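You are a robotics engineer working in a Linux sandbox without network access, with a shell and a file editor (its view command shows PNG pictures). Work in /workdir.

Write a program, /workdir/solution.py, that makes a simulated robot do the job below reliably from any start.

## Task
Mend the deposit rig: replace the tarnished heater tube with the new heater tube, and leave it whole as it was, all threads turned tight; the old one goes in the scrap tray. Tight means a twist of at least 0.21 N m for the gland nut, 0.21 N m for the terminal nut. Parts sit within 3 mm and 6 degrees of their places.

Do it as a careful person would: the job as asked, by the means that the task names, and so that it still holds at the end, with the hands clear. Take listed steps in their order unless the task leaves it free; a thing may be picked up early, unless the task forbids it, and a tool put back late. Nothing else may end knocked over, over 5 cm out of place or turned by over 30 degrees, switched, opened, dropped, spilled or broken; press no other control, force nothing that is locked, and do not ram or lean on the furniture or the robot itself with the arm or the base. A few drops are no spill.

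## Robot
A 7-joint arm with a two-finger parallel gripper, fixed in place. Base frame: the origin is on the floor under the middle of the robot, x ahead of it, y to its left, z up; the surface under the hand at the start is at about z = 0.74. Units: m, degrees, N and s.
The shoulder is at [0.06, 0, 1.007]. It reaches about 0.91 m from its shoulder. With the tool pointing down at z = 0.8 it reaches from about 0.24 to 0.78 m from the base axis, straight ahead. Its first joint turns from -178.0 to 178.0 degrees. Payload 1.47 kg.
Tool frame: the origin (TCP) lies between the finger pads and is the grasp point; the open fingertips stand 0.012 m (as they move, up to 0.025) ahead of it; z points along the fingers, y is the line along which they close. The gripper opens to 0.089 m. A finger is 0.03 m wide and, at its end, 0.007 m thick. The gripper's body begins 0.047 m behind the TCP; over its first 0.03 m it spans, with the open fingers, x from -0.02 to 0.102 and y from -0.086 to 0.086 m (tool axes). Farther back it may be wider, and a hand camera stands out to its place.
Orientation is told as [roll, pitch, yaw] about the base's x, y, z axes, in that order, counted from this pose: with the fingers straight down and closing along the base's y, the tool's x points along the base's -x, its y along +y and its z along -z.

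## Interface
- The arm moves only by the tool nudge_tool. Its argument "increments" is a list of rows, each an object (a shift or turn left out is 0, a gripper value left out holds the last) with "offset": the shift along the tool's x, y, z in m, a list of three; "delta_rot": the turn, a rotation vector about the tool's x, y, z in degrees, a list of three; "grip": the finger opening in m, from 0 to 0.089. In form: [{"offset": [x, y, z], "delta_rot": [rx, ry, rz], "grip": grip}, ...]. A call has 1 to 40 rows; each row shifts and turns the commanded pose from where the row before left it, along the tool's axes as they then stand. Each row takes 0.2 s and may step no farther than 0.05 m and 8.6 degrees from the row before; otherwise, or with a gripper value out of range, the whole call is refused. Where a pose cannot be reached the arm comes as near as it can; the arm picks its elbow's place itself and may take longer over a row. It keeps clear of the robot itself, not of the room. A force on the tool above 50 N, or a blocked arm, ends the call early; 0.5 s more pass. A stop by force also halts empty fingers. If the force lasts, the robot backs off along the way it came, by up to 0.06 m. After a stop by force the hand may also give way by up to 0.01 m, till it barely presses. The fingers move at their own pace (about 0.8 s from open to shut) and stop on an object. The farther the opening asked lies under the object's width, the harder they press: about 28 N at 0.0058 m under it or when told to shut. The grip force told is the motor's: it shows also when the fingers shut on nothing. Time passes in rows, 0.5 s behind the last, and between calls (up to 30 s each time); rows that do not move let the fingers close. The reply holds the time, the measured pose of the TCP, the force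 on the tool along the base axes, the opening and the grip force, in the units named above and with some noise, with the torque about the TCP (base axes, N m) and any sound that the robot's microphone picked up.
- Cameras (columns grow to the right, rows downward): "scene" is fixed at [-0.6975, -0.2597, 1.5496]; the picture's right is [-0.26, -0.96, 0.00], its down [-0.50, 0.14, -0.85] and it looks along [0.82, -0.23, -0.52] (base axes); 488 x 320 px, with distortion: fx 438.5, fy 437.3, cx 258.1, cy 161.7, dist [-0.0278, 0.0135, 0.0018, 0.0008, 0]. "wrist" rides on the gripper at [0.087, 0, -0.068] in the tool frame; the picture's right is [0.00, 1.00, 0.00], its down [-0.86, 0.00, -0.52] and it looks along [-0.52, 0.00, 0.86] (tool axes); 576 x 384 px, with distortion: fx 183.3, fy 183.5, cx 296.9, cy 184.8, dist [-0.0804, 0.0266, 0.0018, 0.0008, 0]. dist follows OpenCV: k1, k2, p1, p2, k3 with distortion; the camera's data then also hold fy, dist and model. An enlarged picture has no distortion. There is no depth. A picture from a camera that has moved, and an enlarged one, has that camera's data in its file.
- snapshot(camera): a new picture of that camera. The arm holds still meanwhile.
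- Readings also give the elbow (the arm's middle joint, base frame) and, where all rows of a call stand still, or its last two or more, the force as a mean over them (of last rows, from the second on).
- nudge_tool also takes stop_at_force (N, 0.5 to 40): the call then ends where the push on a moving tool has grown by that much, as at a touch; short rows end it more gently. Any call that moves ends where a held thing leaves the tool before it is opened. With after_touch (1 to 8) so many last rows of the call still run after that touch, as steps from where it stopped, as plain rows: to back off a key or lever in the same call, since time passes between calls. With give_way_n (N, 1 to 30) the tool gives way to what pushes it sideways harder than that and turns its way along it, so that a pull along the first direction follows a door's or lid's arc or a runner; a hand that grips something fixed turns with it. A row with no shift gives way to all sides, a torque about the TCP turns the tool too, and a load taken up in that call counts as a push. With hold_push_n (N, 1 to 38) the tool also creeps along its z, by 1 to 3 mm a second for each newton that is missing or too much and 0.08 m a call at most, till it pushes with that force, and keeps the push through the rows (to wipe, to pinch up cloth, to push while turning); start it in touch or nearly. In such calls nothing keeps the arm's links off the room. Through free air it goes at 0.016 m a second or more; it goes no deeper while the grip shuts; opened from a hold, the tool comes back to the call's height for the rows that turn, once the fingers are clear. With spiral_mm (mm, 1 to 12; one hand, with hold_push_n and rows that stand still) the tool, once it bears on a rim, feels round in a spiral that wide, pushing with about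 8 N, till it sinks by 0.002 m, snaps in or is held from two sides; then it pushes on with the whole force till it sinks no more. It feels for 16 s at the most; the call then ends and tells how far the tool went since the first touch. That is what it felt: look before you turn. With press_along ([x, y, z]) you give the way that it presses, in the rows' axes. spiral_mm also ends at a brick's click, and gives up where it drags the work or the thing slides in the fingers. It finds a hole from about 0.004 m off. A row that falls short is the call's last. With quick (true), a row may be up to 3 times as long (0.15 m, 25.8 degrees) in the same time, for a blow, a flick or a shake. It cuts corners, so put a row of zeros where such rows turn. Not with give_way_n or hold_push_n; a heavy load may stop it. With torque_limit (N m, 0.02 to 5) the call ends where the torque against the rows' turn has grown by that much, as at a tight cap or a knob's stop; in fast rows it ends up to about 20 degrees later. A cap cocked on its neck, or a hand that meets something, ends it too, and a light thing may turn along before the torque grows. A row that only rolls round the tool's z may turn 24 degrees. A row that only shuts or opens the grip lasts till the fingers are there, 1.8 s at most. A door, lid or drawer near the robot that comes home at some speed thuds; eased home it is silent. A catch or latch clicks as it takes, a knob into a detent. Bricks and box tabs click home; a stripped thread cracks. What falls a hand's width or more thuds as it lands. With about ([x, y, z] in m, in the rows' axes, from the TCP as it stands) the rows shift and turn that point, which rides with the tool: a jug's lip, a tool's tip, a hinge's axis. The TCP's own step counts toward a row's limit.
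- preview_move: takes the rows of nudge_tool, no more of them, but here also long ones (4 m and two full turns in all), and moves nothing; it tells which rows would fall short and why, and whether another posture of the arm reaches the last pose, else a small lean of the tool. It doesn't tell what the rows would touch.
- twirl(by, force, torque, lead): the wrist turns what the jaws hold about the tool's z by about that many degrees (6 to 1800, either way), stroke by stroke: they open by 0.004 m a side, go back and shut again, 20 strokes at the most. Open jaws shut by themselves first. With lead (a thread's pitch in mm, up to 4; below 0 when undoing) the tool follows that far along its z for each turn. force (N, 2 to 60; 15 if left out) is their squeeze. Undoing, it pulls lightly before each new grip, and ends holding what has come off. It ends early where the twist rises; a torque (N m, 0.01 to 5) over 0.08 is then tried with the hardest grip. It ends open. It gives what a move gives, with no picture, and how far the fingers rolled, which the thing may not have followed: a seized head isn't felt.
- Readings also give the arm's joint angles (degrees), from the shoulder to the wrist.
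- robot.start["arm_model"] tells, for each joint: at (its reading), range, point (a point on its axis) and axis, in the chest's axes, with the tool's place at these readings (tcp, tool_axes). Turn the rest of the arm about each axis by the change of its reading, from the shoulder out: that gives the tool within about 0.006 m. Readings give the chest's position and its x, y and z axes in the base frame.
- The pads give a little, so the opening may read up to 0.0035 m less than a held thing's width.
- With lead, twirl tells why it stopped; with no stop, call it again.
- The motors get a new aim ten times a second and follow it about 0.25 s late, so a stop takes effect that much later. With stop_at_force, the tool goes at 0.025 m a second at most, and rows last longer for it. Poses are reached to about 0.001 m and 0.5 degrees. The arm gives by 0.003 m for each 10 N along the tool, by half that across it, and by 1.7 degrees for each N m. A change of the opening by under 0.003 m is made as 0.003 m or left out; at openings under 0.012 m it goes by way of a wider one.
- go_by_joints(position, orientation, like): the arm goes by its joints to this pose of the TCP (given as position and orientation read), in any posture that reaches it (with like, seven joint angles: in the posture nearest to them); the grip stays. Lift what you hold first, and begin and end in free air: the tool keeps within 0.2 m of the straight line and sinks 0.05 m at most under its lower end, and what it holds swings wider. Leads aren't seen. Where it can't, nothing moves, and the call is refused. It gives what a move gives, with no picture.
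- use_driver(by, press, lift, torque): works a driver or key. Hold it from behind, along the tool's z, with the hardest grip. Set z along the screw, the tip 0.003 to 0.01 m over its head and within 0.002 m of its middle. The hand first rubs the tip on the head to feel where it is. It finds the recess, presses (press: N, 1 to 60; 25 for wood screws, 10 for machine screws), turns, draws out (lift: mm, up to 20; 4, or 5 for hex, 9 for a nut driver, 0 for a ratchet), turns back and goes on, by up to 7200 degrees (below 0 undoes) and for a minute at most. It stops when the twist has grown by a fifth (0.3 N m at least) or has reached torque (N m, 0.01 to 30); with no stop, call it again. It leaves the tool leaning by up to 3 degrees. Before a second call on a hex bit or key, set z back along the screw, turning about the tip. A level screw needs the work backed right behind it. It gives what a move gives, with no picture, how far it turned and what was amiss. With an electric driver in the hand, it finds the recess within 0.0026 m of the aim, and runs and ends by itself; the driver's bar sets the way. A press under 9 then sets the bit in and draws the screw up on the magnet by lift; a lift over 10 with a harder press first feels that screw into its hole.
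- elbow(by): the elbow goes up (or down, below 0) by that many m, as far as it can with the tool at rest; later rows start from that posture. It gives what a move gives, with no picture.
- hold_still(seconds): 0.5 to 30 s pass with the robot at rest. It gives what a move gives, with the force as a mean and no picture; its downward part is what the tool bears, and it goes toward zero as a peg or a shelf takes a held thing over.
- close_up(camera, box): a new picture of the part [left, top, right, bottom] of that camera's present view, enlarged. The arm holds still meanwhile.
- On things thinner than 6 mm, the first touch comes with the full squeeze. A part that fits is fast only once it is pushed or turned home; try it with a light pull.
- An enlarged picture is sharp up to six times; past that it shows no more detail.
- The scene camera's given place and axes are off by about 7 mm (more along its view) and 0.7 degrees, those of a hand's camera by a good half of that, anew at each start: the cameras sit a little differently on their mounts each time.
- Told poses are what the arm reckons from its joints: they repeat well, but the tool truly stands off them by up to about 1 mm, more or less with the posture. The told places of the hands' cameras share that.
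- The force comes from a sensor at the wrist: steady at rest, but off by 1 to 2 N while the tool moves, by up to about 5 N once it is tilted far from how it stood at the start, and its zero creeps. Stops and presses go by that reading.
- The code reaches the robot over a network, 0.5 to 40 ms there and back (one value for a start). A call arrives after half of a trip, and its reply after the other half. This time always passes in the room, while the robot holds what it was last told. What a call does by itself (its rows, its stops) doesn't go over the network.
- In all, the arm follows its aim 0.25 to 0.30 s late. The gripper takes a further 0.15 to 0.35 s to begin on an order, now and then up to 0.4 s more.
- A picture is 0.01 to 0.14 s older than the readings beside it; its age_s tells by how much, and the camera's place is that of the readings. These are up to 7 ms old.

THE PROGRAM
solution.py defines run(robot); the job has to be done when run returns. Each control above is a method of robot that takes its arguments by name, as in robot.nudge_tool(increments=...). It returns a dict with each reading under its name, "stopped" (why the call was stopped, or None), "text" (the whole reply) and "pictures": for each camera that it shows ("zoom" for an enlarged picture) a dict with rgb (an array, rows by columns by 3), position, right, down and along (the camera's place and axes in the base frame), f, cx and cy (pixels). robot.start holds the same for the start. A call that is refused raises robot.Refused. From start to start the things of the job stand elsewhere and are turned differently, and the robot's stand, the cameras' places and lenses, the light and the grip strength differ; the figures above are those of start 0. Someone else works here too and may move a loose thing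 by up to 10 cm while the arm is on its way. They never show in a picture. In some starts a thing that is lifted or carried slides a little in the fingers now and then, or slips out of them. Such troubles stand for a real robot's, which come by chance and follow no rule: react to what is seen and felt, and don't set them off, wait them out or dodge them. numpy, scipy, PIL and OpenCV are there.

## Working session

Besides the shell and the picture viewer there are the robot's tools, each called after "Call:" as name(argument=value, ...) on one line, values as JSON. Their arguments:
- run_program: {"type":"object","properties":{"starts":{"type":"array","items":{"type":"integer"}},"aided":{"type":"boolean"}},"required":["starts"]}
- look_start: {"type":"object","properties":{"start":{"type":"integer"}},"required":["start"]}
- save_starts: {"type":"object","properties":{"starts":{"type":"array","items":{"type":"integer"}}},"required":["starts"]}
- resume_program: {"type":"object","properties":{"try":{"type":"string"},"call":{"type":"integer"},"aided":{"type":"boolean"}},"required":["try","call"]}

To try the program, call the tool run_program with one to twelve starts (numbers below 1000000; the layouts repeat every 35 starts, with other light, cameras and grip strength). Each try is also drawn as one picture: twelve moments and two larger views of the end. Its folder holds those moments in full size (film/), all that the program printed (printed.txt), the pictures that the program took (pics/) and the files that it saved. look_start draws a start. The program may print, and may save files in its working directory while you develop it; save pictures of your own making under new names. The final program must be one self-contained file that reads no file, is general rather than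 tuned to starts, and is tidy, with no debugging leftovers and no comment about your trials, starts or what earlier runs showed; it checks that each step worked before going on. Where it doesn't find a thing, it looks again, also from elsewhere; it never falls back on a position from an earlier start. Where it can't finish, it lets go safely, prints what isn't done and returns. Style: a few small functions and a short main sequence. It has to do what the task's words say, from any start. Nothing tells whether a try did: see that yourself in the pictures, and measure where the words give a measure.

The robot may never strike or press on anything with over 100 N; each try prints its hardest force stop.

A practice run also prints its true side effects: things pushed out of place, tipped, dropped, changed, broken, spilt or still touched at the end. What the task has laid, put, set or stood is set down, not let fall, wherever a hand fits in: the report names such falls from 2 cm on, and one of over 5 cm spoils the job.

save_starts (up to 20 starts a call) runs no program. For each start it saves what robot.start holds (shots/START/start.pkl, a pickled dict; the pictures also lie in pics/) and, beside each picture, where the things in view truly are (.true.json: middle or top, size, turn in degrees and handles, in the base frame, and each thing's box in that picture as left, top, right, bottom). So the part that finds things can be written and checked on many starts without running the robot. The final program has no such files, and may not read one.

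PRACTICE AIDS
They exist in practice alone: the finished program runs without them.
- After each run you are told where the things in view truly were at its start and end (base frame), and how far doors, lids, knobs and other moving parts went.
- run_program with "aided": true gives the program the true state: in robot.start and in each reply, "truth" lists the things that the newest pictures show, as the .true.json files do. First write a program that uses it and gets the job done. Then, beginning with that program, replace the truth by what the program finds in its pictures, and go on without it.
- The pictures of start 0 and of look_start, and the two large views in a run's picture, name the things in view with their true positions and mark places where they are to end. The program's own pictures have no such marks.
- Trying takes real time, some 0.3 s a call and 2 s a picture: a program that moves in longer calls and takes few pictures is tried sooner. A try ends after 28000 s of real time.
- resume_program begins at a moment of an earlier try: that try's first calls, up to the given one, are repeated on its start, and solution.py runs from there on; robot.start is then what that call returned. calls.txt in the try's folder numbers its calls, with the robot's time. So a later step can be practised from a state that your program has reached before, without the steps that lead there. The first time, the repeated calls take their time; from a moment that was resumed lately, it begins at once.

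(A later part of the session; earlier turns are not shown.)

```bash
cd /workdir && for s in 0 3 4; do echo "#### $s"; grep -E 'TROUBLE|=====' runs/024_start$s/log.txt | cut -c1-200; done; grep -v '^   \.' runs/024_start3/log.txt | grep -v '   grip' | cut -c1-250
```

```text
#### 0
===== 0 find the rig, the tray and the new tube call 1 t 1.1
===== 1 take off the terminal nut call 42 t 50.2
===== 2 take off the bus bar call 62 t 265.4
===== 3 take off the gland nut call 81 t 293.4
===== 4 take off the insulator bush call 102 t 515.4
===== 5 put the tarnished tube in the scrap tray call 121 t 547.0
===== 6 fit the new tube call 147 t 597.0
===== 7 put back the insulator bush call 176 t 638.6
===== 8 put back the gland nut call 201 t 677.5
===== 9 put back the bus bar call 227 t 826.3
===== 10 put back the terminal nut call 252 t 877.2
#### 3
===== 0 find the rig, the tray and the new tube call 1 t 1.0
===== 1 take off the terminal nut call 42 t 50.0
===== 2 take off the bus bar call 62 t 274.2
===== 3 take off the gland nut call 81 t 301.2
TROUBLE the gland nut has not come off its thread
===== 4 take off the insulator bush call 112 t 520.6
===== 5 put the tarnished tube in the scrap tray call 131 t 550.6
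===== 6 fit the new tube call 157 t 600.8
===== 7 put back the insulator bush call 190 t 659.8
===== 8 put back the gland nut call 213 t 693.1
===== 9 put back the bus bar call 239 t 839.3
===== 10 put back the terminal nut call 262 t 871.7
#### 4
===== 0 find the rig, the tray and the new tube call 1 t 1.1
===== 1 take off the terminal nut call 42 t 51.7
===== 2 take off the bus bar call 62 t 275.2
===== 3 take off the gland nut call 81 t 302.8
===== 4 take off the insulator bush call 101 t 472.8
===== 5 put the tarnished tube in the scrap tray call 120 t 503.2
===== 6 fit the new tube call 146 t 553.8
===== 7 put back the insulator bush call 176 t 603.5
===== 8 put back the gland nut call 201 t 646.2
===== 9 put back the bus bar call 227 t 794.8
===== 10 put back the terminal nut call 250 t 826.2
===== 0 find the rig, the tray and the new tube call 1 t 1.0
rig guess 3.0104506 [0.65, 0.062, 0.74] 0.9989
      sight 1 0.75 0.9485 [0.6627, 0.0711, 0.9013] z [0.0, 0.0, 1.0] yaw 0.0
calibrate [1.439, -0.9019, 0.6182, 7.0811, -2.2013, -1.798, 664.4775, 70.611] [0.74, 0.76, 0.79, 0.77, 0.79, 0.79] [-0.2, -0.3, -0.4, 0.1, 0.1, -0.3, 0.1, -0.1, 0.3, 0.1, 0.0, 0.3, -0.0, 0.1, 0.4, -0.0, 0.1, -0.2]
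      sight 8 0.6215 0.7759 [0.6645, 0.0709, 0.89] z [0.0, 0.0, 1.0] yaw -0.3922
      sight 9 0.8748 None [0.6505, -0.1796, 0.74] z [0.0, 0.0, 1.0] yaw -90.2329
tray [[0.65, -0.18, 0.751], [0.74, 0.762], -90.0, 0]
      sight 11 0.7575 0.9737 [0.5281, 0.2193, 0.74] z [0.0, 0.0, 1.0] yaw 107.5973
holder [0.5295, 0.2212, 0.77] [[0.529, 0.219, 0.762], [0.74, 0.784], -72.0, 0]
      sight 12 0.6718 None [0.5355, 0.1964, 0.744] z [0.0, 0.0, 1.0] yaw -0.0004
   seen new tube [0.5355, 0.1964, 0.744] [[0.536, 0.196, 0.824], [0.744, 0.905], -72.0, 0]
===== 1 take off the terminal nut call 42 t 50.0
      sight 13 0.7593 0.9523 [0.6644, 0.0706, 0.9001] z [0.0, 0.0, 1.0] yaw -0.3922
   seen terminal nut [0.6644, 0.0706, 0.9001] [[0.665, 0.07, 0.908], [0.9, 0.917], 0.0, 0]
      hold 14 terminal nut 0.8122 was [0.5688, 0.0, 27.9998] is [0.4321, -0.0145, 29.2839] z [-0.0059, 0.0, -1.0] [0.4681, -0.0782, 0.7746] [[0.469, -0.079, 0.783], [0.774, 0.792], -89.0, 1]
      lowered terminal nut [0.4686, -0.078, 0.74]
===== 2 take off the bus bar call 62 t 274.2
      sight 15 0.7075 0.7123 [0.665, 0.0705, 0.8913] z [0.0, 0.0, 1.0] yaw -0.3644
   seen bus bar [0.665, 0.0705, 0.8913] [[0.665, 0.07, 0.895], [0.89, 0.9], 0.0, 0]
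      hold 16 bus bar 0.8164 was [-0.1905, -0.0, 26.6253] is [-0.4185, -0.1799, 27.4892] z [0.0092, -0.0006, -1.0] [0.4685, -0.2179, 0.7731] [[0.469, -0.218, 0.778], [0.773, 0.783], -90.0, 0]
      lowered bus bar [0.4688, -0.2177, 0.7404]
===== 3 take off the gland nut call 81 t 301.2
      sight 17 0.6838 0.6566 [0.6092, 0.0704, 0.8545] z [0.0, 0.0, 1.0] yaw -0.3777
   seen gland nut [0.6092, 0.0704, 0.8545] [[0.61, 0.07, 0.867], [0.855, 0.88], 0.0, 0]
TROUBLE the gland nut has not come off its thread
      sight 19 0.688 0.6742 [0.6093, 0.0705, 0.8574] z [0.0, 0.0, 1.0] yaw 0.2513
   seen gland nut [0.6093, 0.0705, 0.8574] [[0.61, 0.07, 0.87], [0.858, 0.883], -97.0, 0]
      hold 20 gland nut 0.8368 was [-0.6681, -0.0, 26.9963] is [-0.7183, -0.0485, 27.5158] z [0.0149, 0.0033, -0.9999] [0.4694, -0.0102, 0.7741] [[0.47, -0.011, 0.786], [0.774, 0.799], 172.0, 0]
      lowered gland nut [0.4693, -0.0106, 0.7399]
===== 4 take off the insulator bush call 112 t 520.6
      sight 21 0.6546 0.7126 [0.6097, 0.0705, 0.8577] z [0.0, 0.0, 1.0] yaw 0.2513
   seen insulator bush [0.6097, 0.0705, 0.8577] [[0.61, 0.07, 0.865], [0.857, 0.874], 0.0, 0]
      hold 22 insulator bush 0.7844 was [0.2722, 0.0, 34.456] is [-0.7854, -0.0393, 35.2859] z [0.0093, -0.0046, -0.9999] [0.4699, 0.0609, 0.7743] [[0.47, 0.06, 0.783], [0.775, 0.792], -91.0, 0]
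      lowered insulator bush [0.47, 0.0605, 0.7396]
===== 5 put the tarnished tube in the scrap tray call 131 t 550.6
      sight 23 0.7317 None [0.6105, 0.0708, 0.7552] z [0.0, 0.0, 1.0] yaw 0.2513
   seen tarnished tube [0.6105, 0.0708, 0.7552] [[0.61, 0.07, 0.835], [0.754, 0.915], 0.0, 0]
      sight 24 0.7805 None [0.6513, -0.1802, 0.74] z [0.0, 0.0, 1.0] yaw -90.142
tray [[0.65, -0.18, 0.751], [0.74, 0.762], -90.0, 0]
      hold 25 tarnished tube 0.7792 was [123.6047, 0.0, 88.6984] is [123.7171, 0.5565, 80.9573] z [-0.9164, -0.006, -0.4003] [0.6508, -0.2572, 0.815] [[0.652, -0.182, 0.808], [0.804, 0.812], 0.0, 90]
      lowered tarnished tube [0.6518, -0.2603, 0.7505]
      sight 26 0.7778 None [0.6492, -0.2667, 0.747] z [0.0144, 0.9999, 0.0] yaw 89.1747
   seen tarnished tube [0.6492, -0.2667, 0.747] [[0.651, -0.186, 0.747], [0.743, 0.751], 0.0, 90]
===== 6 fit the new tube call 157 t 600.8
      sight 28 0.7493 0.9759 [0.528, 0.219, 0.74] z [0.0, 0.0, 1.0] yaw 107.6217
holder [0.529, 0.2208, 0.77] [[0.529, 0.219, 0.762], [0.74, 0.784], -72.0, 0]
      sight 29 0.6976 None [0.5354, 0.1962, 0.744] z [0.0, 0.0, 1.0] yaw 0.0004
   seen new tube [0.5354, 0.1962, 0.744] [[0.536, 0.196, 0.824], [0.744, 0.905], -72.0, 0]
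      hold 30 new tube 0.7069 was [-0.9163, -0.0, 145.2018] is [5.6887, 0.4472, 154.1528] z [-0.1739, -0.007, -0.9847] [0.6161, 0.0702, 0.8733] [[0.61, 0.07, 0.963], [0.882, 1.043], -95.0, 0]
      lowered new tube [0.6113, 0.0703, 0.8368]
      lowered new tube [0.6015, 0.0706, 0.8263]
      lowered new tube [0.5896, 0.0713, 0.7466]
      sight 31 0.7366 None [0.6106, 0.0706, 0.7551] z [0.0, 0.0, 1.0] yaw 0.2513
   seen new tube [0.6106, 0.0706, 0.7551] [[0.61, 0.07, 0.835], [0.754, 0.915], -91.0, 0]
===== 7 put back the insulator bush call 190 t 659.8
      sight 32 0.73 0.8764 [0.4697, 0.0598, 0.74] z [-0.004, -0.004, 1.0] yaw -0.01
   seen insulator bush [0.4697, 0.0598, 0.74] [[0.47, 0.06, 0.748], [0.74, 0.757], -91.0, 0]
      hold 33 insulator bush 0.7523 was [-0.0084, -0.0, 28.8308] is [-0.8141, -0.0367, 29.3688] z [0.0067, -0.0012, -1.0] [0.6093, 0.0706, 0.9324] [[0.611, 0.07, 0.941], [0.933, 0.95], -1.0, 0]
      lowered insulator bush [0.609, 0.0705, 0.8598]
      sight 34 0.6497 0.9575 [0.6096, 0.0702, 0.8567] z [0.0, 0.0, 1.0] yaw 0.2513
   seen insulator bush [0.6096, 0.0702, 0.8567] [[0.61, 0.07, 0.865], [0.857, 0.874], -2.0, 0]
===== 8 put back the gland nut call 213 t 693.1
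      sight 35 0.7423 0.7319 [0.4688, -0.0107, 0.7397] z [0.0061, -0.0128, 0.9999] yaw -4.8
   seen gland nut [0.4688, -0.0107, 0.7397] [[0.47, -0.011, 0.753], [0.74, 0.765], 172.0, 0]
      hold 36 gland nut 0.8241 was [0.2921, -0.0, 26.9054] is [0.4048, -0.0748, 26.7076] z [0.0046, -0.0017, -1.0] [0.6089, 0.071, 0.9338] [[0.61, 0.07, 0.946], [0.934, 0.959], -99.0, 1]
      lowered gland nut [0.6089, 0.0703, 0.8609]
      sight 37 0.6756 0.6042 [0.6091, 0.0705, 0.8545] z [0.0, 0.0, 1.0] yaw 0.2513
   seen gland nut [0.6091, 0.0705, 0.8545] [[0.61, 0.07, 0.867], [0.855, 0.88], -102.0, 0]
===== 9 put back the bus bar call 239 t 839.3
      sight 38 0.8623 0.9502 [0.4683, -0.2171, 0.7394] z [0.0103, -0.0276, 0.9996] yaw 89.5155
   seen bus bar [0.4683, -0.2171, 0.7394] [[0.469, -0.218, 0.745], [0.74, 0.75], -90.0, 0]
      hold 39 bus bar 0.8143 was [-0.415, -0.0, 27.7323] is [0.2281, -0.1687, 26.5997] z [0.0135, 0.0, -0.9999] [0.665, 0.0702, 0.9341] [[0.665, 0.069, 0.939], [0.932, 0.945], 0.0, 1]
      lowered bus bar [0.6651, 0.0698, 0.8903]
      sight 40 0.7057 0.6831 [0.6655, 0.07, 0.8912] z [0.0, 0.0, 1.0] yaw -0.2365
   seen bus bar [0.6655, 0.07, 0.8912] [[0.665, 0.069, 0.895], [0.89, 0.9], 0.0, 0]
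===== 10 put back the terminal nut call 262 t 871.7
      sight 41 0.7753 0.9136 [0.4684, -0.0781, 0.7399] z [0.0007, -0.0079, 1.0] yaw 1.5055
   seen terminal nut [0.4684, -0.0781, 0.7399] [[0.469, -0.079, 0.748], [0.74, 0.757], -89.0, 0]
      hold 42 terminal nut 0.8066 was [-0.4306, 0.0, 26.927] is [-0.432, -0.0235, 26.4502] z [0.0074, -0.0033, -1.0] [0.6643, 0.0707, 0.9333] [[0.665, 0.07, 0.942], [0.933, 0.95], 1.0, 0]
      lowered terminal nut [0.6645, 0.0706, 0.9093]
      sight 43 0.7663 0.9509 [0.6645, 0.0706, 0.9003] z [0.0, 0.0, 1.0] yaw 0.2513
   seen terminal nut [0.6645, 0.0706, 0.9003] [[0.665, 0.07, 0.908], [0.9, 0.917], -10.0, 0]
```

```bash
cd /workdir && sed -n '/===== 5/,$p' runs/024_start6/log.txt | cut -c1-420 | head -30; echo; sed -n '/===== 5/,/===== 7/p' runs/024_start5/log.txt | cut -c1-330 | head -70
```

```text
===== 5 put the tarnished tube in the scrap tray call 120 t 497.4
   .  t 499.1 [0.3744, -0.2885, 0.9855] [-0.2, 0.4, 45.2] F [-0.1, -0.7, -0.1] T [0.09, -0.01, -0.01] w 0.0268 0.0 q7 93.7  
   .  t 502.1 [0.4822, -0.3806, 0.9852] [0.4, -0.1, 135.2] F [0.3, -0.4, -0.8] T [0.04, 0.05, -0.01] w 0.0268 0.0 q7 1.8  
   .  t 503.0 [0.481, -0.3811, 0.9622] [0.4, -0.1, 135.0] F [0.1, -0.3, -0.3] T [0.04, 0.02, -0.01] w 0.0268 0.1 q7 1.8  
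   .  t 504.0 [0.4811, -0.381, 0.9626] [0.4, -0.1, 135.0] F [0.1, -0.1, -0.3] T [0.0, 0.02, -0.01] w 0.0268 0.0 q7 1.8  
      sight 21 0.7731 None [0.4814, -0.3828, 0.7555] z [0.0, 0.0, 1.0] yaw -44.9999
   seen tarnished tube [0.4814, -0.3828, 0.7555] [[0.481, -0.382, 0.835], [0.754, 0.915], -45.0, 0]
   .  t 509.2 [0.4673, -0.3851, 0.9983] [0.1, -59.8, 12.8] F [-0.6, -0.4, -0.5] T [0.12, -0.09, 0.03] w 0.0268 0.0 q7 62.8  
   .  t 510.4 [0.467, -0.3857, 0.9983] [0.1, -59.8, 12.8] F [-0.6, -0.8, -0.3] T [0.15, -0.08, 0.09] w 0.022 0.0 q7 62.8  
   .  t 511.4 [0.4665, -0.3857, 0.9476] [0.1, -59.9, 12.9] F [-0.3, -0.6, 0.3] T [0.11, 0.03, 0.06] w 0.022 0.0 q7 55.5  
   .  t 513.5 [0.4665, -0.3856, 0.9081] [0.1, -59.8, 12.8] F [-0.1, -0.6, 0.0] T [0.12, 0.01, 0.08] w 0.022 0.0 q7 50.2  
   .  t 514.9 [0.4665, -0.3856, 0.908] [0.2, -59.8, 12.8] F [-0.1, -0.6, 0.0] T [0.12, 0.01, 0.08] w 0.006 26.7 q7 50.2  
   .  t 522.1 [0.4667, -0.3853, 1.0749] [0.1, -59.8, 12.9] F [0.1, -0.9, -0.4] T [0.15, -0.02, 0.12] w 0.006 26.5 q7 73.3  
   .  t 524.0 [0.3943, -0.522, 1.0532] [-0.1, -59.7, 43.1] F [-0.5, -0.6, 0.3] T [0.07, 0.01, 0.02] w 0.006 26.9 q7 76.7  out of reach, approached as far as the arm can: row 5 (row 5: the arm is stretched; short by 0.011 m and 2.0 degrees)
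   .  t 524.0 [0.3943, -0.522, 1.0532] [-0.1, -59.7, 43.1] F [-0.5, -0.6, 0.3] T [0.07, 0.01, 0.02] w 0.006 26.9 q7 76.7  out of reach, approached as far as the arm can: row 5 (row 5: the arm is stretched; short by 0.011 m and 2.0 degrees)
TROUBLE a pose is out of reach
   .  t 525.1 [0.3947, -0.522, 1.0533] [-0.1, -59.7, 43.0] F [-0.4, -0.5, 0.0] T [0.09, -0.01, 0.02] w 0.006 26.4 q7 76.7  
   .  t 526.1 [0.3948, -0.522, 1.0533] [-0.1, -59.7, 43.0] F [-0.5, -0.4, 0.0] T [0.08, -0.02, 0.01] w 0.006 26.7 q7 76.7  
   .  t 527.0 [0.3948, -0.522, 1.0533] [-0.1, -59.7, 43.0] F [-0.5, -0.5, 0.3] T [0.06, 0.02, 0.01] w 0.006 26.8 q7 76.7  out of reach, approached as far as the arm can: row 1 (row 1: the arm is stretched; short by 0.012 m and 2.0 degrees)
   .  t 527.0 [0.3948, -0.522, 1.0533] [-0.1, -59.7, 43.0] F [-0.5, -0.5, 0.3] T [0.06, 0.02, 0.01] w 0.006 26.8 q7 76.7  out of reach, approached as far as the arm can: row 1 (row 1: the arm is stretched; short by 0.012 m and 2.0 degrees)
TROUBLE a pose is out of reach
   .  t 528.0 [0.3948, -0.522, 1.0533] [-0.1, -59.7, 43.0] F [-0.5, -0.6, 0.1] T [0.08, 0.0, 0.02] w 0.006 27.1 q7 76.7  
   .  t 529.0 [0.3947, -0.522, 1.0533] [-0.1, -59.7, 43.0] F [-0.6, -0.4, 0.1] T [0.06, -0.01, -0.01] w 0.006 27.3 q7 76.7  
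   .  t 529.9 [0.394, -0.5215, 1.0534] [0.0, -59.6, 43.0] F [-0.5, -0.6, -0.2] T [0.11, -0.03, 0.03] w 0.006 26.2 q7 75.8  out of reach, approached as far as the arm can: row 1 (row 1: the arm is stretched; short by 0.012 m and 2.0 degrees)
   .  t 529.9 [0.394, -0.5215, 1.0534] [0.0, -59.6, 43.0] F [-0.5, -0.6, -0.2] T [0.11, -0.03, 0.03] w 0.006 26.2 q7 75.8  out of reach, approached as far as the arm can: row 1 (row 1: the arm is stretched; short by 0.012 m and 2.0 degrees)
TROUBLE a pose is out of reach
   .  t 530.9 [0.3939, -0.5216, 1.0533] [0.0, -59.7, 43.0] F [-0.4, -0.8, -0.5] T [0.16, -0.05, 0.05] w 0.006 26.9 q7 75.8  
   .  t 532.0 [0.3939, -0.5216, 1.0533] [0.0, -59.7, 43.0] F [-0.6, -0.7, -0.3] T [0.14, -0.05, 0.03] w 0.006 26.9 q7 75.8  
   .  t 532.8 [0.3929, -0.5219, 1.0529] [-0.3, -59.5, 43.3] F [-0.5, -0.5, 0.1] T [0.08, 0.0, 0.02] w 0.006 27.1 q7 77.4  out of reach, approached as far as the arm can: row 1 (row 1: the arm is stretched; short by 0.012 m and 2.0 degrees)
   .  t 532.8 [0.3929, -0.5219, 1.0529] [-0.3, -59.5, 43.3] F [-0.5, -0.5, 0.1] T [0.08, 0.0, 0.02] w 0.006 27.1 q7 77.4  out of reach, approached as far as the arm can: row 1 (row 1: the arm is stretched; short by 0.012 m and 2.0 degrees)

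===== 5 put the tarnished tube in the scrap tray call 121 t 516.5
   .  t 518.0 [0.2883, 0.3752, 0.9849] [-0.1, -0.1, 134.9] F [0.1, -0.8, 0.2] T [0.13, 0.01, -0.01] w 0.0269 0.0 q7 99.6  
   .  t 521.0 [0.381, 0.4823, 0.9858] [0.1, -0.1, -135.0] F [0.2, -0.2, 1.3] T [0.05, 0.03, -0.01] w 0.0272 0.0 q7 21.8  
   .  t 521.7 [0.381, 0.4818, 0.9642] [0.1, -0.1, -135.2] F [0.2, -0.5, 0.9] T [0.08, 0.04, -0.01] w 0.0272 0.1 q7 22.4  
   .  t 522.7 [0.3812, 0.4816, 0.9629] [0.1, -0.1, -135.2] F [0.5, -0.6, 0.4] T [0.09, 0.07, -0.01] w 0.0269 0.1 q7 22.4  
      sight 21 0.79 None [0.3827, 0.4817, 0.7557] z [0.0, 0.0, 1.0] yaw 44.8437
   seen tarnished tube [0.3827, 0.4817, 0.7557] [[0.382, 0.481, 0.835], [0.754, 0.915], 45.0, 0]
   .  t 527.9 [0.3883, 0.468, 0.9982] [0.3, -59.7, 110.6] F [-0.7, 1.2, 0.9] T [-0.2, -0.1, -0.03] w 0.0269 0.1 q7 66.2  
   .  t 529.0 [0.3881, 0.468, 0.9982] [-0.3, -59.8, 111.1] F [-0.3, 0.8, 1.1] T [-0.2, -0.08, 0.0] w 0.0221 0.0 q7 65.8  
   .  t 530.0 [0.3879, 0.4681, 0.9485] [-0.2, -59.9, 111.2] F [-0.4, 1.4, 0.7] T [-0.18, -0.08, 0.01] w 0.0221 0.0 q7 59.5  
   .  t 532.1 [0.388, 0.4678, 0.9074] [-0.2, -59.9, 111.1] F [-0.5, 0.8, 0.5] T [-0.13, -0.08, -0.02] w 0.0221 0.1 q7 54.4  
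   .  t 533.3 [0.3877, 0.4677, 0.9072] [0.0, -59.9, 110.9] F [-1.5, 0.4, 0.5] T [-0.14, -0.04, -0.03] w 0.0061 27.0 q7 54.5  
   .  t 540.4 [0.3876, 0.4674, 1.0746] [-0.3, -59.9, 111.1] F [-0.6, 1.1, 0.8] T [-0.19, -0.1, -0.02] w 0.0061 26.7 q7 75.0  
   .  t 542.0 [0.5315, 0.389, 1.0508] [-0.1, -59.7, 135.6] F [0.3, 1.7, 1.0] T [-0.23, -0.07, 0.19] w 0.0061 27.2 q7 75.4  
   .  t 545.7 [0.5311, 0.3901, 0.95] [-0.1, 30.1, 135.4] F [0.5, -1.5, 0.3] T [0.23, 0.1, 0.04] w 0.0061 27.0 q7 107.9  
   .  t 546.7 [0.5312, 0.39, 0.9501] [-0.1, 30.1, 135.4] F [0.5, -1.4, 0.4] T [0.21, 0.11, 0.03] w 0.0061 26.5 q7 107.9  
      sight 22 0.7972 None [0.5879, 0.3333, 0.74] z [0.0, 0.0, 1.0] yaw -44.6883
tray [[0.587, 0.332, 0.751], [0.74, 0.762], -45.0, 0]
   .  t 548.9 [0.5374, 0.3837, 0.8237] [-0.1, 30.1, 135.4] F [0.6, -1.1, 0.7] T [0.19, 0.13, 0.01] w 0.0061 27.2 q7 116.4  
   .  t 549.9 [0.5374, 0.3836, 0.8235] [-0.1, 30.1, 135.4] F [0.6, -1.2, 0.7] T [0.2, 0.13, 0.02] w 0.0061 26.9 q7 116.4  
      hold 23 tarnished tube 0.7729 was [123.6, -0.0, 88.8245] is [123.1713, -0.0227, 78.9077] z [-0.8886, 0.0003, -0.4586] [0.6417, 0.2812, 0.817] [[0.589, 0.333, 0.809], [0.805, 0.813], 45.0, 90]
   .  t 551.2 [0.5421, 0.3792, 0.7871] [0.2, 27.4, 135.4] F [0.5, -1.0, 0.4] T [0.16, 0.1, 0.01] w 0.0061 27.3 q7 116.2  
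   .  t 553.2 [0.5422, 0.3797, 0.7727] [0.2, 27.4, 135.4] F [0.5, -1.1, 1.2] T [0.18, 0.14, 0.0] w 0.0061 26.6 q7 117.0 STOP stopped in row 8: the force on the tool changed by as much as was asked 
      lowered tarnished tube [0.6457, 0.2772, 0.7593]
   .  t 555.1 [0.5419, 0.3794, 0.773] [0.0, 27.4, 135.3] F [1.3, -0.4, 2.3] T [0.2, 0.05, 0.01] w 0.0179 0.3 q7 117.2  
   .  t 556.6 [0.5413, 0.3794, 0.8922] [0.2, 27.4, 135.5] F [0.6, -1.3, 0.8] T [0.21, 0.12, 0.02] w 0.0179 0.0 q7 109.1  
   .  t 557.6 [0.5414, 0.3793, 0.8918] [0.2, 27.4, 135.4] F [0.5, -1.5, 0.6] T [0.23, 0.1, 0.04] w 0.0179 0.0 q7 109.1  
      sight 24 0.8106 None [0.6469, 0.2692, 0.747] z [-0.7103, 0.7039, 0.0] yaw 140.6021
   seen tarnished tube [0.6469, 0.2692, 0.747] [[0.59, 0.326, 0.747], [0.743, 0.751], 45.0, 90]
   .  t 565.5 [0.466, 0.3956, 0.9849] [0.2, 0.2, -135.0] F [0.2, -0.3, 0.6] T [0.05, 0.03, -0.01] w 0.0179 0.0 q7 6.4  
   .  t 566.5 [0.466, 0.3955, 0.9845] [0.2, 0.1, -135.1] F [0.4, -0.5, 0.6] T [0.08, 0.05, -0.01] w 0.0179 0.0 q7 6.5  
===== 6 fit the new tube call 147 t 566.5
   .  t 567.6 [0.4661, 0.3963, 1.0394] [0.2, 0.2, -135.0] F [0.4, -0.3, 0.6] T [0.05, 0.06, 0.0] w 0.0179 0.1 q7 5.9  
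   .  t 569.7 [0.2978, 0.5941, 1.0386] [0.3, 0.1, -135.2] F [0.5, -0.7, 0.4] T [0.09, 0.07, -0.01] w 0.0179 0.0 q7 31.8  
   .  t 570.5 [0.2968, 0.5942, 1.0387] [0.2, 0.1, -135.1] F [0.0, -0.3, 0.9] T [0.05, 0.0, 0.0] w 0.0179 0.1 q7 31.8  
   .  t 571.5 [0.2969, 0.5942, 1.0387] [0.2, 0.1, -135.1] F [0.1, -0.3, 0.9] T [0.04, 0.01, -0.01] w 0.0179 0.0 q7 31.8  
   .  t 573.1 [0.2378, 0.5385, 0.984] [0.0, -0.1, -108.2] F [0.5, -0.1, 0.7] T [0.02, 0.08, -0.01] w 0.0179 0.1 q7 10.8  
   .  t 574.1 [0.238, 0.5387, 0.9841] [0.0, -0.2, -108.3] F [0.4, -0.3, 0.4] T [0.05, 0.06, 0.0] w 0.0179 0.1 q7 10.9  
      sight 26 0.7872 0.7217 [0.2263, 0.5489, 0.74] z [0.0, 0.0, 1.0] yaw 139.2424
holder [0.2377, 0.5386, 0.77] [[0.227, 0.548, 0.762], [0.74, 0.784], -41.0, 0]
   .  t 577.5 [0.238, 0.5387, 0.9841] [0.0, -0.2, -108.3] F [0.4, -0.3, 0.3] T [0.05, 0.06, -0.01] w 0.0179 0.1 q7 10.9  
      sight 27 0.6931 None [0.2449, 0.5327, 0.744] z [0.0, 0.0, 1.0] yaw 0.0
   seen new tube [0.2449, 0.5327, 0.744] [[0.245, 0.533, 0.824], [0.744, 0.905], -41.0, 0]
   .  t 578.8 [0.238, 0.5387, 0.9841] [0.0, -0.2, -108.3] F [0.6, -0.4, 0.5] T [0.06, 0.09, -0.01] w 0.0221 0.0 q7 10.9  
   .  t 579.8 [0.2453, 0.533, 0.929] [0.2, 0.2, -109.1] F [0.2, -0.5, 0.9] T [0.07, 0.03, -0.01] w 0.0221 0.0 q7 12.0  
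   .  t 582.0 [0.2453, 0.5327, 0.8888] [0.2, 0.2, -109.0] F [0.4, -0.7, 0.7] T [0.11, 0.05, -0.01] w 0.0221 0.1 q7 13.5  
   .  t 583.4 [0.2454, 0.5328, 0.8889] [0.2, 0.2, -109.0] F [0.2, -0.6, 0.7] T [0.1, 0.05, -0.01] w 0.0061 27.0 q7 13.5  
   .  t 586.0 [0.2449, 0.533, 0.9418] [0.2, 0.2, -109.1] F [0.3, -0.2, 0.4] T [0.03, 0.04, -0.01] w 0.0061 26.9 q7 11.5  
   .  t 587.5 [0.2447, 0.5325, 1.079] [0.1, -0.1, -109.1] F [0.4, -0.1, 0.8] T [0.02, 0.06, -0.01] w 0.0061 27.1 q7 9.2  
   .  t 589.2 [0.3816, 0.4809, 1.0792] [0.2, 0.2, -135.2] F [0.5, -0.3, 0.3] T [0.03, 0.1, 0.0] w 0.0061 27.2 q7 19.3  
   .  t 590.1 [0.3822, 0.4807, 1.0275] [0.2, 0.4, -135.2] F [0.5, -0.2, 1.1] T [0.04, 0.06, -0.01] w 0.0061 27.2 q7 19.5  
   .  t 591.1 [0.3818, 0.4808, 1.027] [0.2, 0.3, -135.2] F [0.1, -0.4, 0.7] T [0.06, 0.01, -0.01] w 0.0061 26.6 q7 19.5  
      hold 28 new tube 0.6975 was [-0.7734, -0.0, 144.8959] is [9.2959, -0.4678, 143.788] z [-0.0534, 0.0036, -0.9986] [0.3891, 0.4879, 0.8833] [[0.382, 0.481, 0.962], [0.882, 1.043], -67.0, 0]
   .  t 592.0 [0.3805, 0.4795, 1.0131] [-0.1, -2.8, -135.1] F [0.4, -0.7, 1.0] T [0.12, 0.06, -0.01] w 0.0061 27.2 q7 19.4  
   .  t 594.2 [0.3813, 0.4798, 0.9936] [-0.1, -2.9, -135.2] F [0.5, -0.6, 0.7] T [0.06, 0.09, -0.01] w 0.0061 27.2 q7 20.4 STOP stopped in row 8: the force on the tool changed by as much as was asked 
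      lowered new tube [0.3822, 0.4817, 0.8495]
   .  t 610.2 [0.3831, 0.4741, 0.9142] [0.2, -4.0, -135.2] F [0.3, -0.7, 0.6] T [0.11, 0.03, -0.02] w 0.0061 26.9 q7 21.1  the tool went since the first touch: [0.0016, -0.0062, -0.0797]
   .  t 611.4 [0.382, 0.4746, 0.9091] [0.2, -4.3, -135.2] F [0.6, -0.3, 0.7] T [0.06, 0.08, -0.02] w 0.0061 27.0 q7 21.3 STOP stopped in row 3: the force on the tool changed by as much as was asked 
      lowered new tube [0.381, 0.4735, 0.765]
   .  t 627.9 [0.374, 0.4667, 0.8921] [0.6, -3.1, -133.2] F [2.7, 1.0, 9.2] T [0.03, -0.23, 0.02] w 0.0058 26.9 q7 20.1  the tool went since the first touch: [-0.0074, -0.0063, 0.0]
   .  t 629.2 [0.3764, 0.4696, 0.8911] [0.6, -3.9, -133.8] F [0.5, -0.7, 0.5] T [0.12, 0.06, -0.02] w 0.0058 26.5 q7 20.6 STOP stopped in row 4: the force on the tool changed by as much as was asked 
   .  t 629.2 [0.3764, 0.4696, 0.8911] [0.6, -3.9, -133.8] F [0.5, -0.7, 0.5] T [0.12, 0.06, -0.02] w 0.0058 26.5 q7 20.6 STOP stopped in row 4: the force on the tool changed by as much as was asked 
      lowered new tube [0.3768, 0.4685, 0.747]
   .  t 630.3 [0.3765, 0.4696, 0.8913] [0.6, -3.9, -133.8] F [0.7, -0.5, 0.9] T [0.07, 0.04, -0.02] w 0.0179 0.0 q7 20.6  
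   .  t 631.5 [0.3765, 0.4695, 0.9414] [0.6, -3.9, -133.7] F [0.3, -0.4, 0.4] T [0.06, 0.03, -0.02] w 0.0179 0.0 q7 19.2  
   .  t 632.2 [0.3812, 0.4809, 0.9628] [-0.1, 0.1, -135.0] F [-0.1, -0.9, 0.6] T [0.14, -0.03, -0.01] w 0.0179 0.1 q7 20.4  
   .  t 633.2 [0.3812, 0.4808, 0.9631] [-0.1, 0.1, -135.0] F [0.2, -0.5, 1.0] T [0.07, 0.02, -0.01] w 0.0179 0.0 q7 20.3  
      sight 29 0.3655 None [0.3822, 0.477, 0.7559] z [0.0, 0.0, 1.0] yaw 44.8437
   seen new tube None [[0.42, 0.489, 0.753], [0.749, 0.757], 135.0, 90]
   .  t 634.2 [0.3811, 0.4808, 1.0005] [-0.1, 0.1, -135.0] F [0.3, -0.6, 0.6] T [0.09, 0.03, -0.01] w 0.0179 0.0 q7 19.6  
```

```bash
cd /workdir && grep -v '^   \.' runs/024_start2/log.txt | grep -v '   grip' | sed -n '1,/===== 5/p' | cut -c1-250; grep -B2 -A1 'TROUBLE the gland' runs/024_start3/log.txt | cut -c1-600
```

```text
===== 0 find the rig, the tray and the new tube call 1 t 1.0
rig guess 3.3788636 [0.57, -0.326, 0.74] -7.5874
      sight 1 0.756 0.9439 [0.5696, -0.3302, 0.9011] z [0.0, 0.0, 1.0] yaw 0.0
calibrate [2.7622, 2.3463, 2.5498, -1.2502, -1.3988, -1.6558, 565.2392, -330.1004] [0.76, 0.74, 0.77, 0.81, 0.79, 0.78] [-0.1, -0.2, -0.0, 0.1, -0.0, -0.2, 0.0, -0.1, 0.2, -0.1, 0.1, 0.3, -0.0, 0.1, 0.1, 0.0, 0.1, -0.3]
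      sight 8 0.5744 0.7244 [0.5653, -0.3298, 0.89] z [0.0, 0.0, 1.0] yaw -0.7943
      sight 9 0.7407 None [0.5504, -0.5829, 0.74] z [0.0, 0.0, 1.0] yaw -90.62
tray [[0.55, -0.58, 0.751], [0.74, 0.762], -90.0, 0]
      sight 11 0.7672 0.6581 [0.6863, -0.244, 0.74] z [0.0, 0.0, 1.0] yaw 111.0877
holder [0.6829, -0.2448, 0.77] [[0.686, -0.244, 0.762], [0.74, 0.784], -68.0, 0]
      sight 12 0.6602 None [0.6947, -0.2663, 0.744] z [0.0, 0.0, 1.0] yaw 0.0001
   seen new tube [0.6947, -0.2663, 0.744] [[0.695, -0.266, 0.824], [0.744, 0.905], -68.0, 0]
===== 1 take off the terminal nut call 42 t 49.3
      sight 13 0.7353 0.9518 [0.5653, -0.3299, 0.9002] z [0.0, 0.0, 1.0] yaw -0.7943
   seen terminal nut [0.5653, -0.3299, 0.9002] [[0.565, -0.33, 0.908], [0.9, 0.917], 0.0, 0]
      hold 14 terminal nut 0.8042 was [-0.2233, 0.0, 28.0003] is [-0.9796, -0.0445, 28.5963] z [0.0169, 0.0013, -0.9999] [0.3683, -0.4772, 0.7747] [[0.368, -0.477, 0.783], [0.775, 0.792], -88.0, 0]
      lowered terminal nut [0.3685, -0.4783, 0.7399]
===== 2 take off the bus bar call 62 t 275.8
      sight 15 0.7189 0.7345 [0.566, -0.33, 0.891] z [0.0, 0.0, 1.0] yaw -0.8354
   seen bus bar [0.566, -0.33, 0.891] [[0.565, -0.33, 0.895], [0.89, 0.9], 0.0, 0]
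      hold 16 bus bar 0.7938 was [-0.0955, 0.0, 25.6434] is [-0.7204, -0.1321, 27.2919] z [0.0097, -0.0002, -1.0] [0.3705, -0.3371, 0.7729] [[0.37, -0.337, 0.778], [0.772, 0.783], -90.0, 1]
      lowered bus bar [0.3701, -0.3374, 0.7406]
===== 3 take off the gland nut call 81 t 302.9
      sight 17 0.6781 0.9021 [0.5099, -0.3302, 0.8545] z [0.0, 0.0, 1.0] yaw -0.5834
   seen gland nut [0.5099, -0.3302, 0.8545] [[0.51, -0.33, 0.867], [0.855, 0.88], 0.0, 0]
TROUBLE the gland nut has not come off its thread
      sight 19 0.6713 0.9043 [0.5098, -0.3301, 0.8552] z [0.0, 0.0, 1.0] yaw 0.3561
   seen gland nut [0.5098, -0.3301, 0.8552] [[0.51, -0.33, 0.868], [0.856, 0.881], 153.0, 0]
TROUBLE the gland nut has not come off its thread
      sight 21 0.6685 0.9056 [0.51, -0.3303, 0.8567] z [0.0, 0.0, 1.0] yaw 0.2049
   seen gland nut [0.51, -0.3303, 0.8567] [[0.51, -0.33, 0.869], [0.857, 0.882], 137.0, 0]
      hold 22 gland nut 0.837 was [-0.379, -0.0, 27.0021] is [-1.0649, -0.0804, 25.8026] z [0.0079, 0.0025, -1.0] [0.3713, -0.5505, 0.777] [[0.371, -0.551, 0.789], [0.776, 0.802], 64.0, 0]
      lowered gland nut [0.3718, -0.5515, 0.7403]
===== 4 take off the insulator bush call 133 t 1041.1
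      sight 23 0.661 0.7272 [0.51, -0.3303, 0.8566] z [0.0, 0.0, 1.0] yaw 0.3802
   seen insulator bush [0.51, -0.3303, 0.8566] [[0.51, -0.33, 0.865], [0.857, 0.874], 5.0, 0]
      hold 24 insulator bush 0.7926 was [0.0425, 0.0, 34.5763] is [-0.6143, 0.0091, 34.4952] z [0.0072, 0.0007, -1.0] [0.3011, -0.4813, 0.775] [[0.301, -0.482, 0.784], [0.775, 0.793], -84.0, 0]
      lowered insulator bush [0.3013, -0.4816, 0.7395]
===== 5 put the tarnished tube in the scrap tray call 152 t 1071.3
   .  t 312.0 [0.6096, 0.071, 0.88] [0.4, 0.0, -179.9] F [0.0, -0.2, 0.1] T [0.03, 0.02, 0.01] w 0.0455 0.1 q7 12.1  
   .  t 416.4 [0.622, 0.0677, 0.925] [1.2, -1.0, -75.1] F [0.7, 0.4, 1.2] T [0.0, -0.08, 0.02] w 0.0888 0.2 q7 -90.1 STOP the force on the tool changed by as much as was asked fingers rolled: -613.0 | strokes: 6
TROUBLE the gland nut has not come off its thread
   .  t 417.4 [0.6221, 0.0676, 0.9255] [0.6, -0.6, -75.0] F [3.0, 1.1, 0.9] T [-0.01, -0.08, 0.03] w 0.0888 0.5 q7 -90.4  
```

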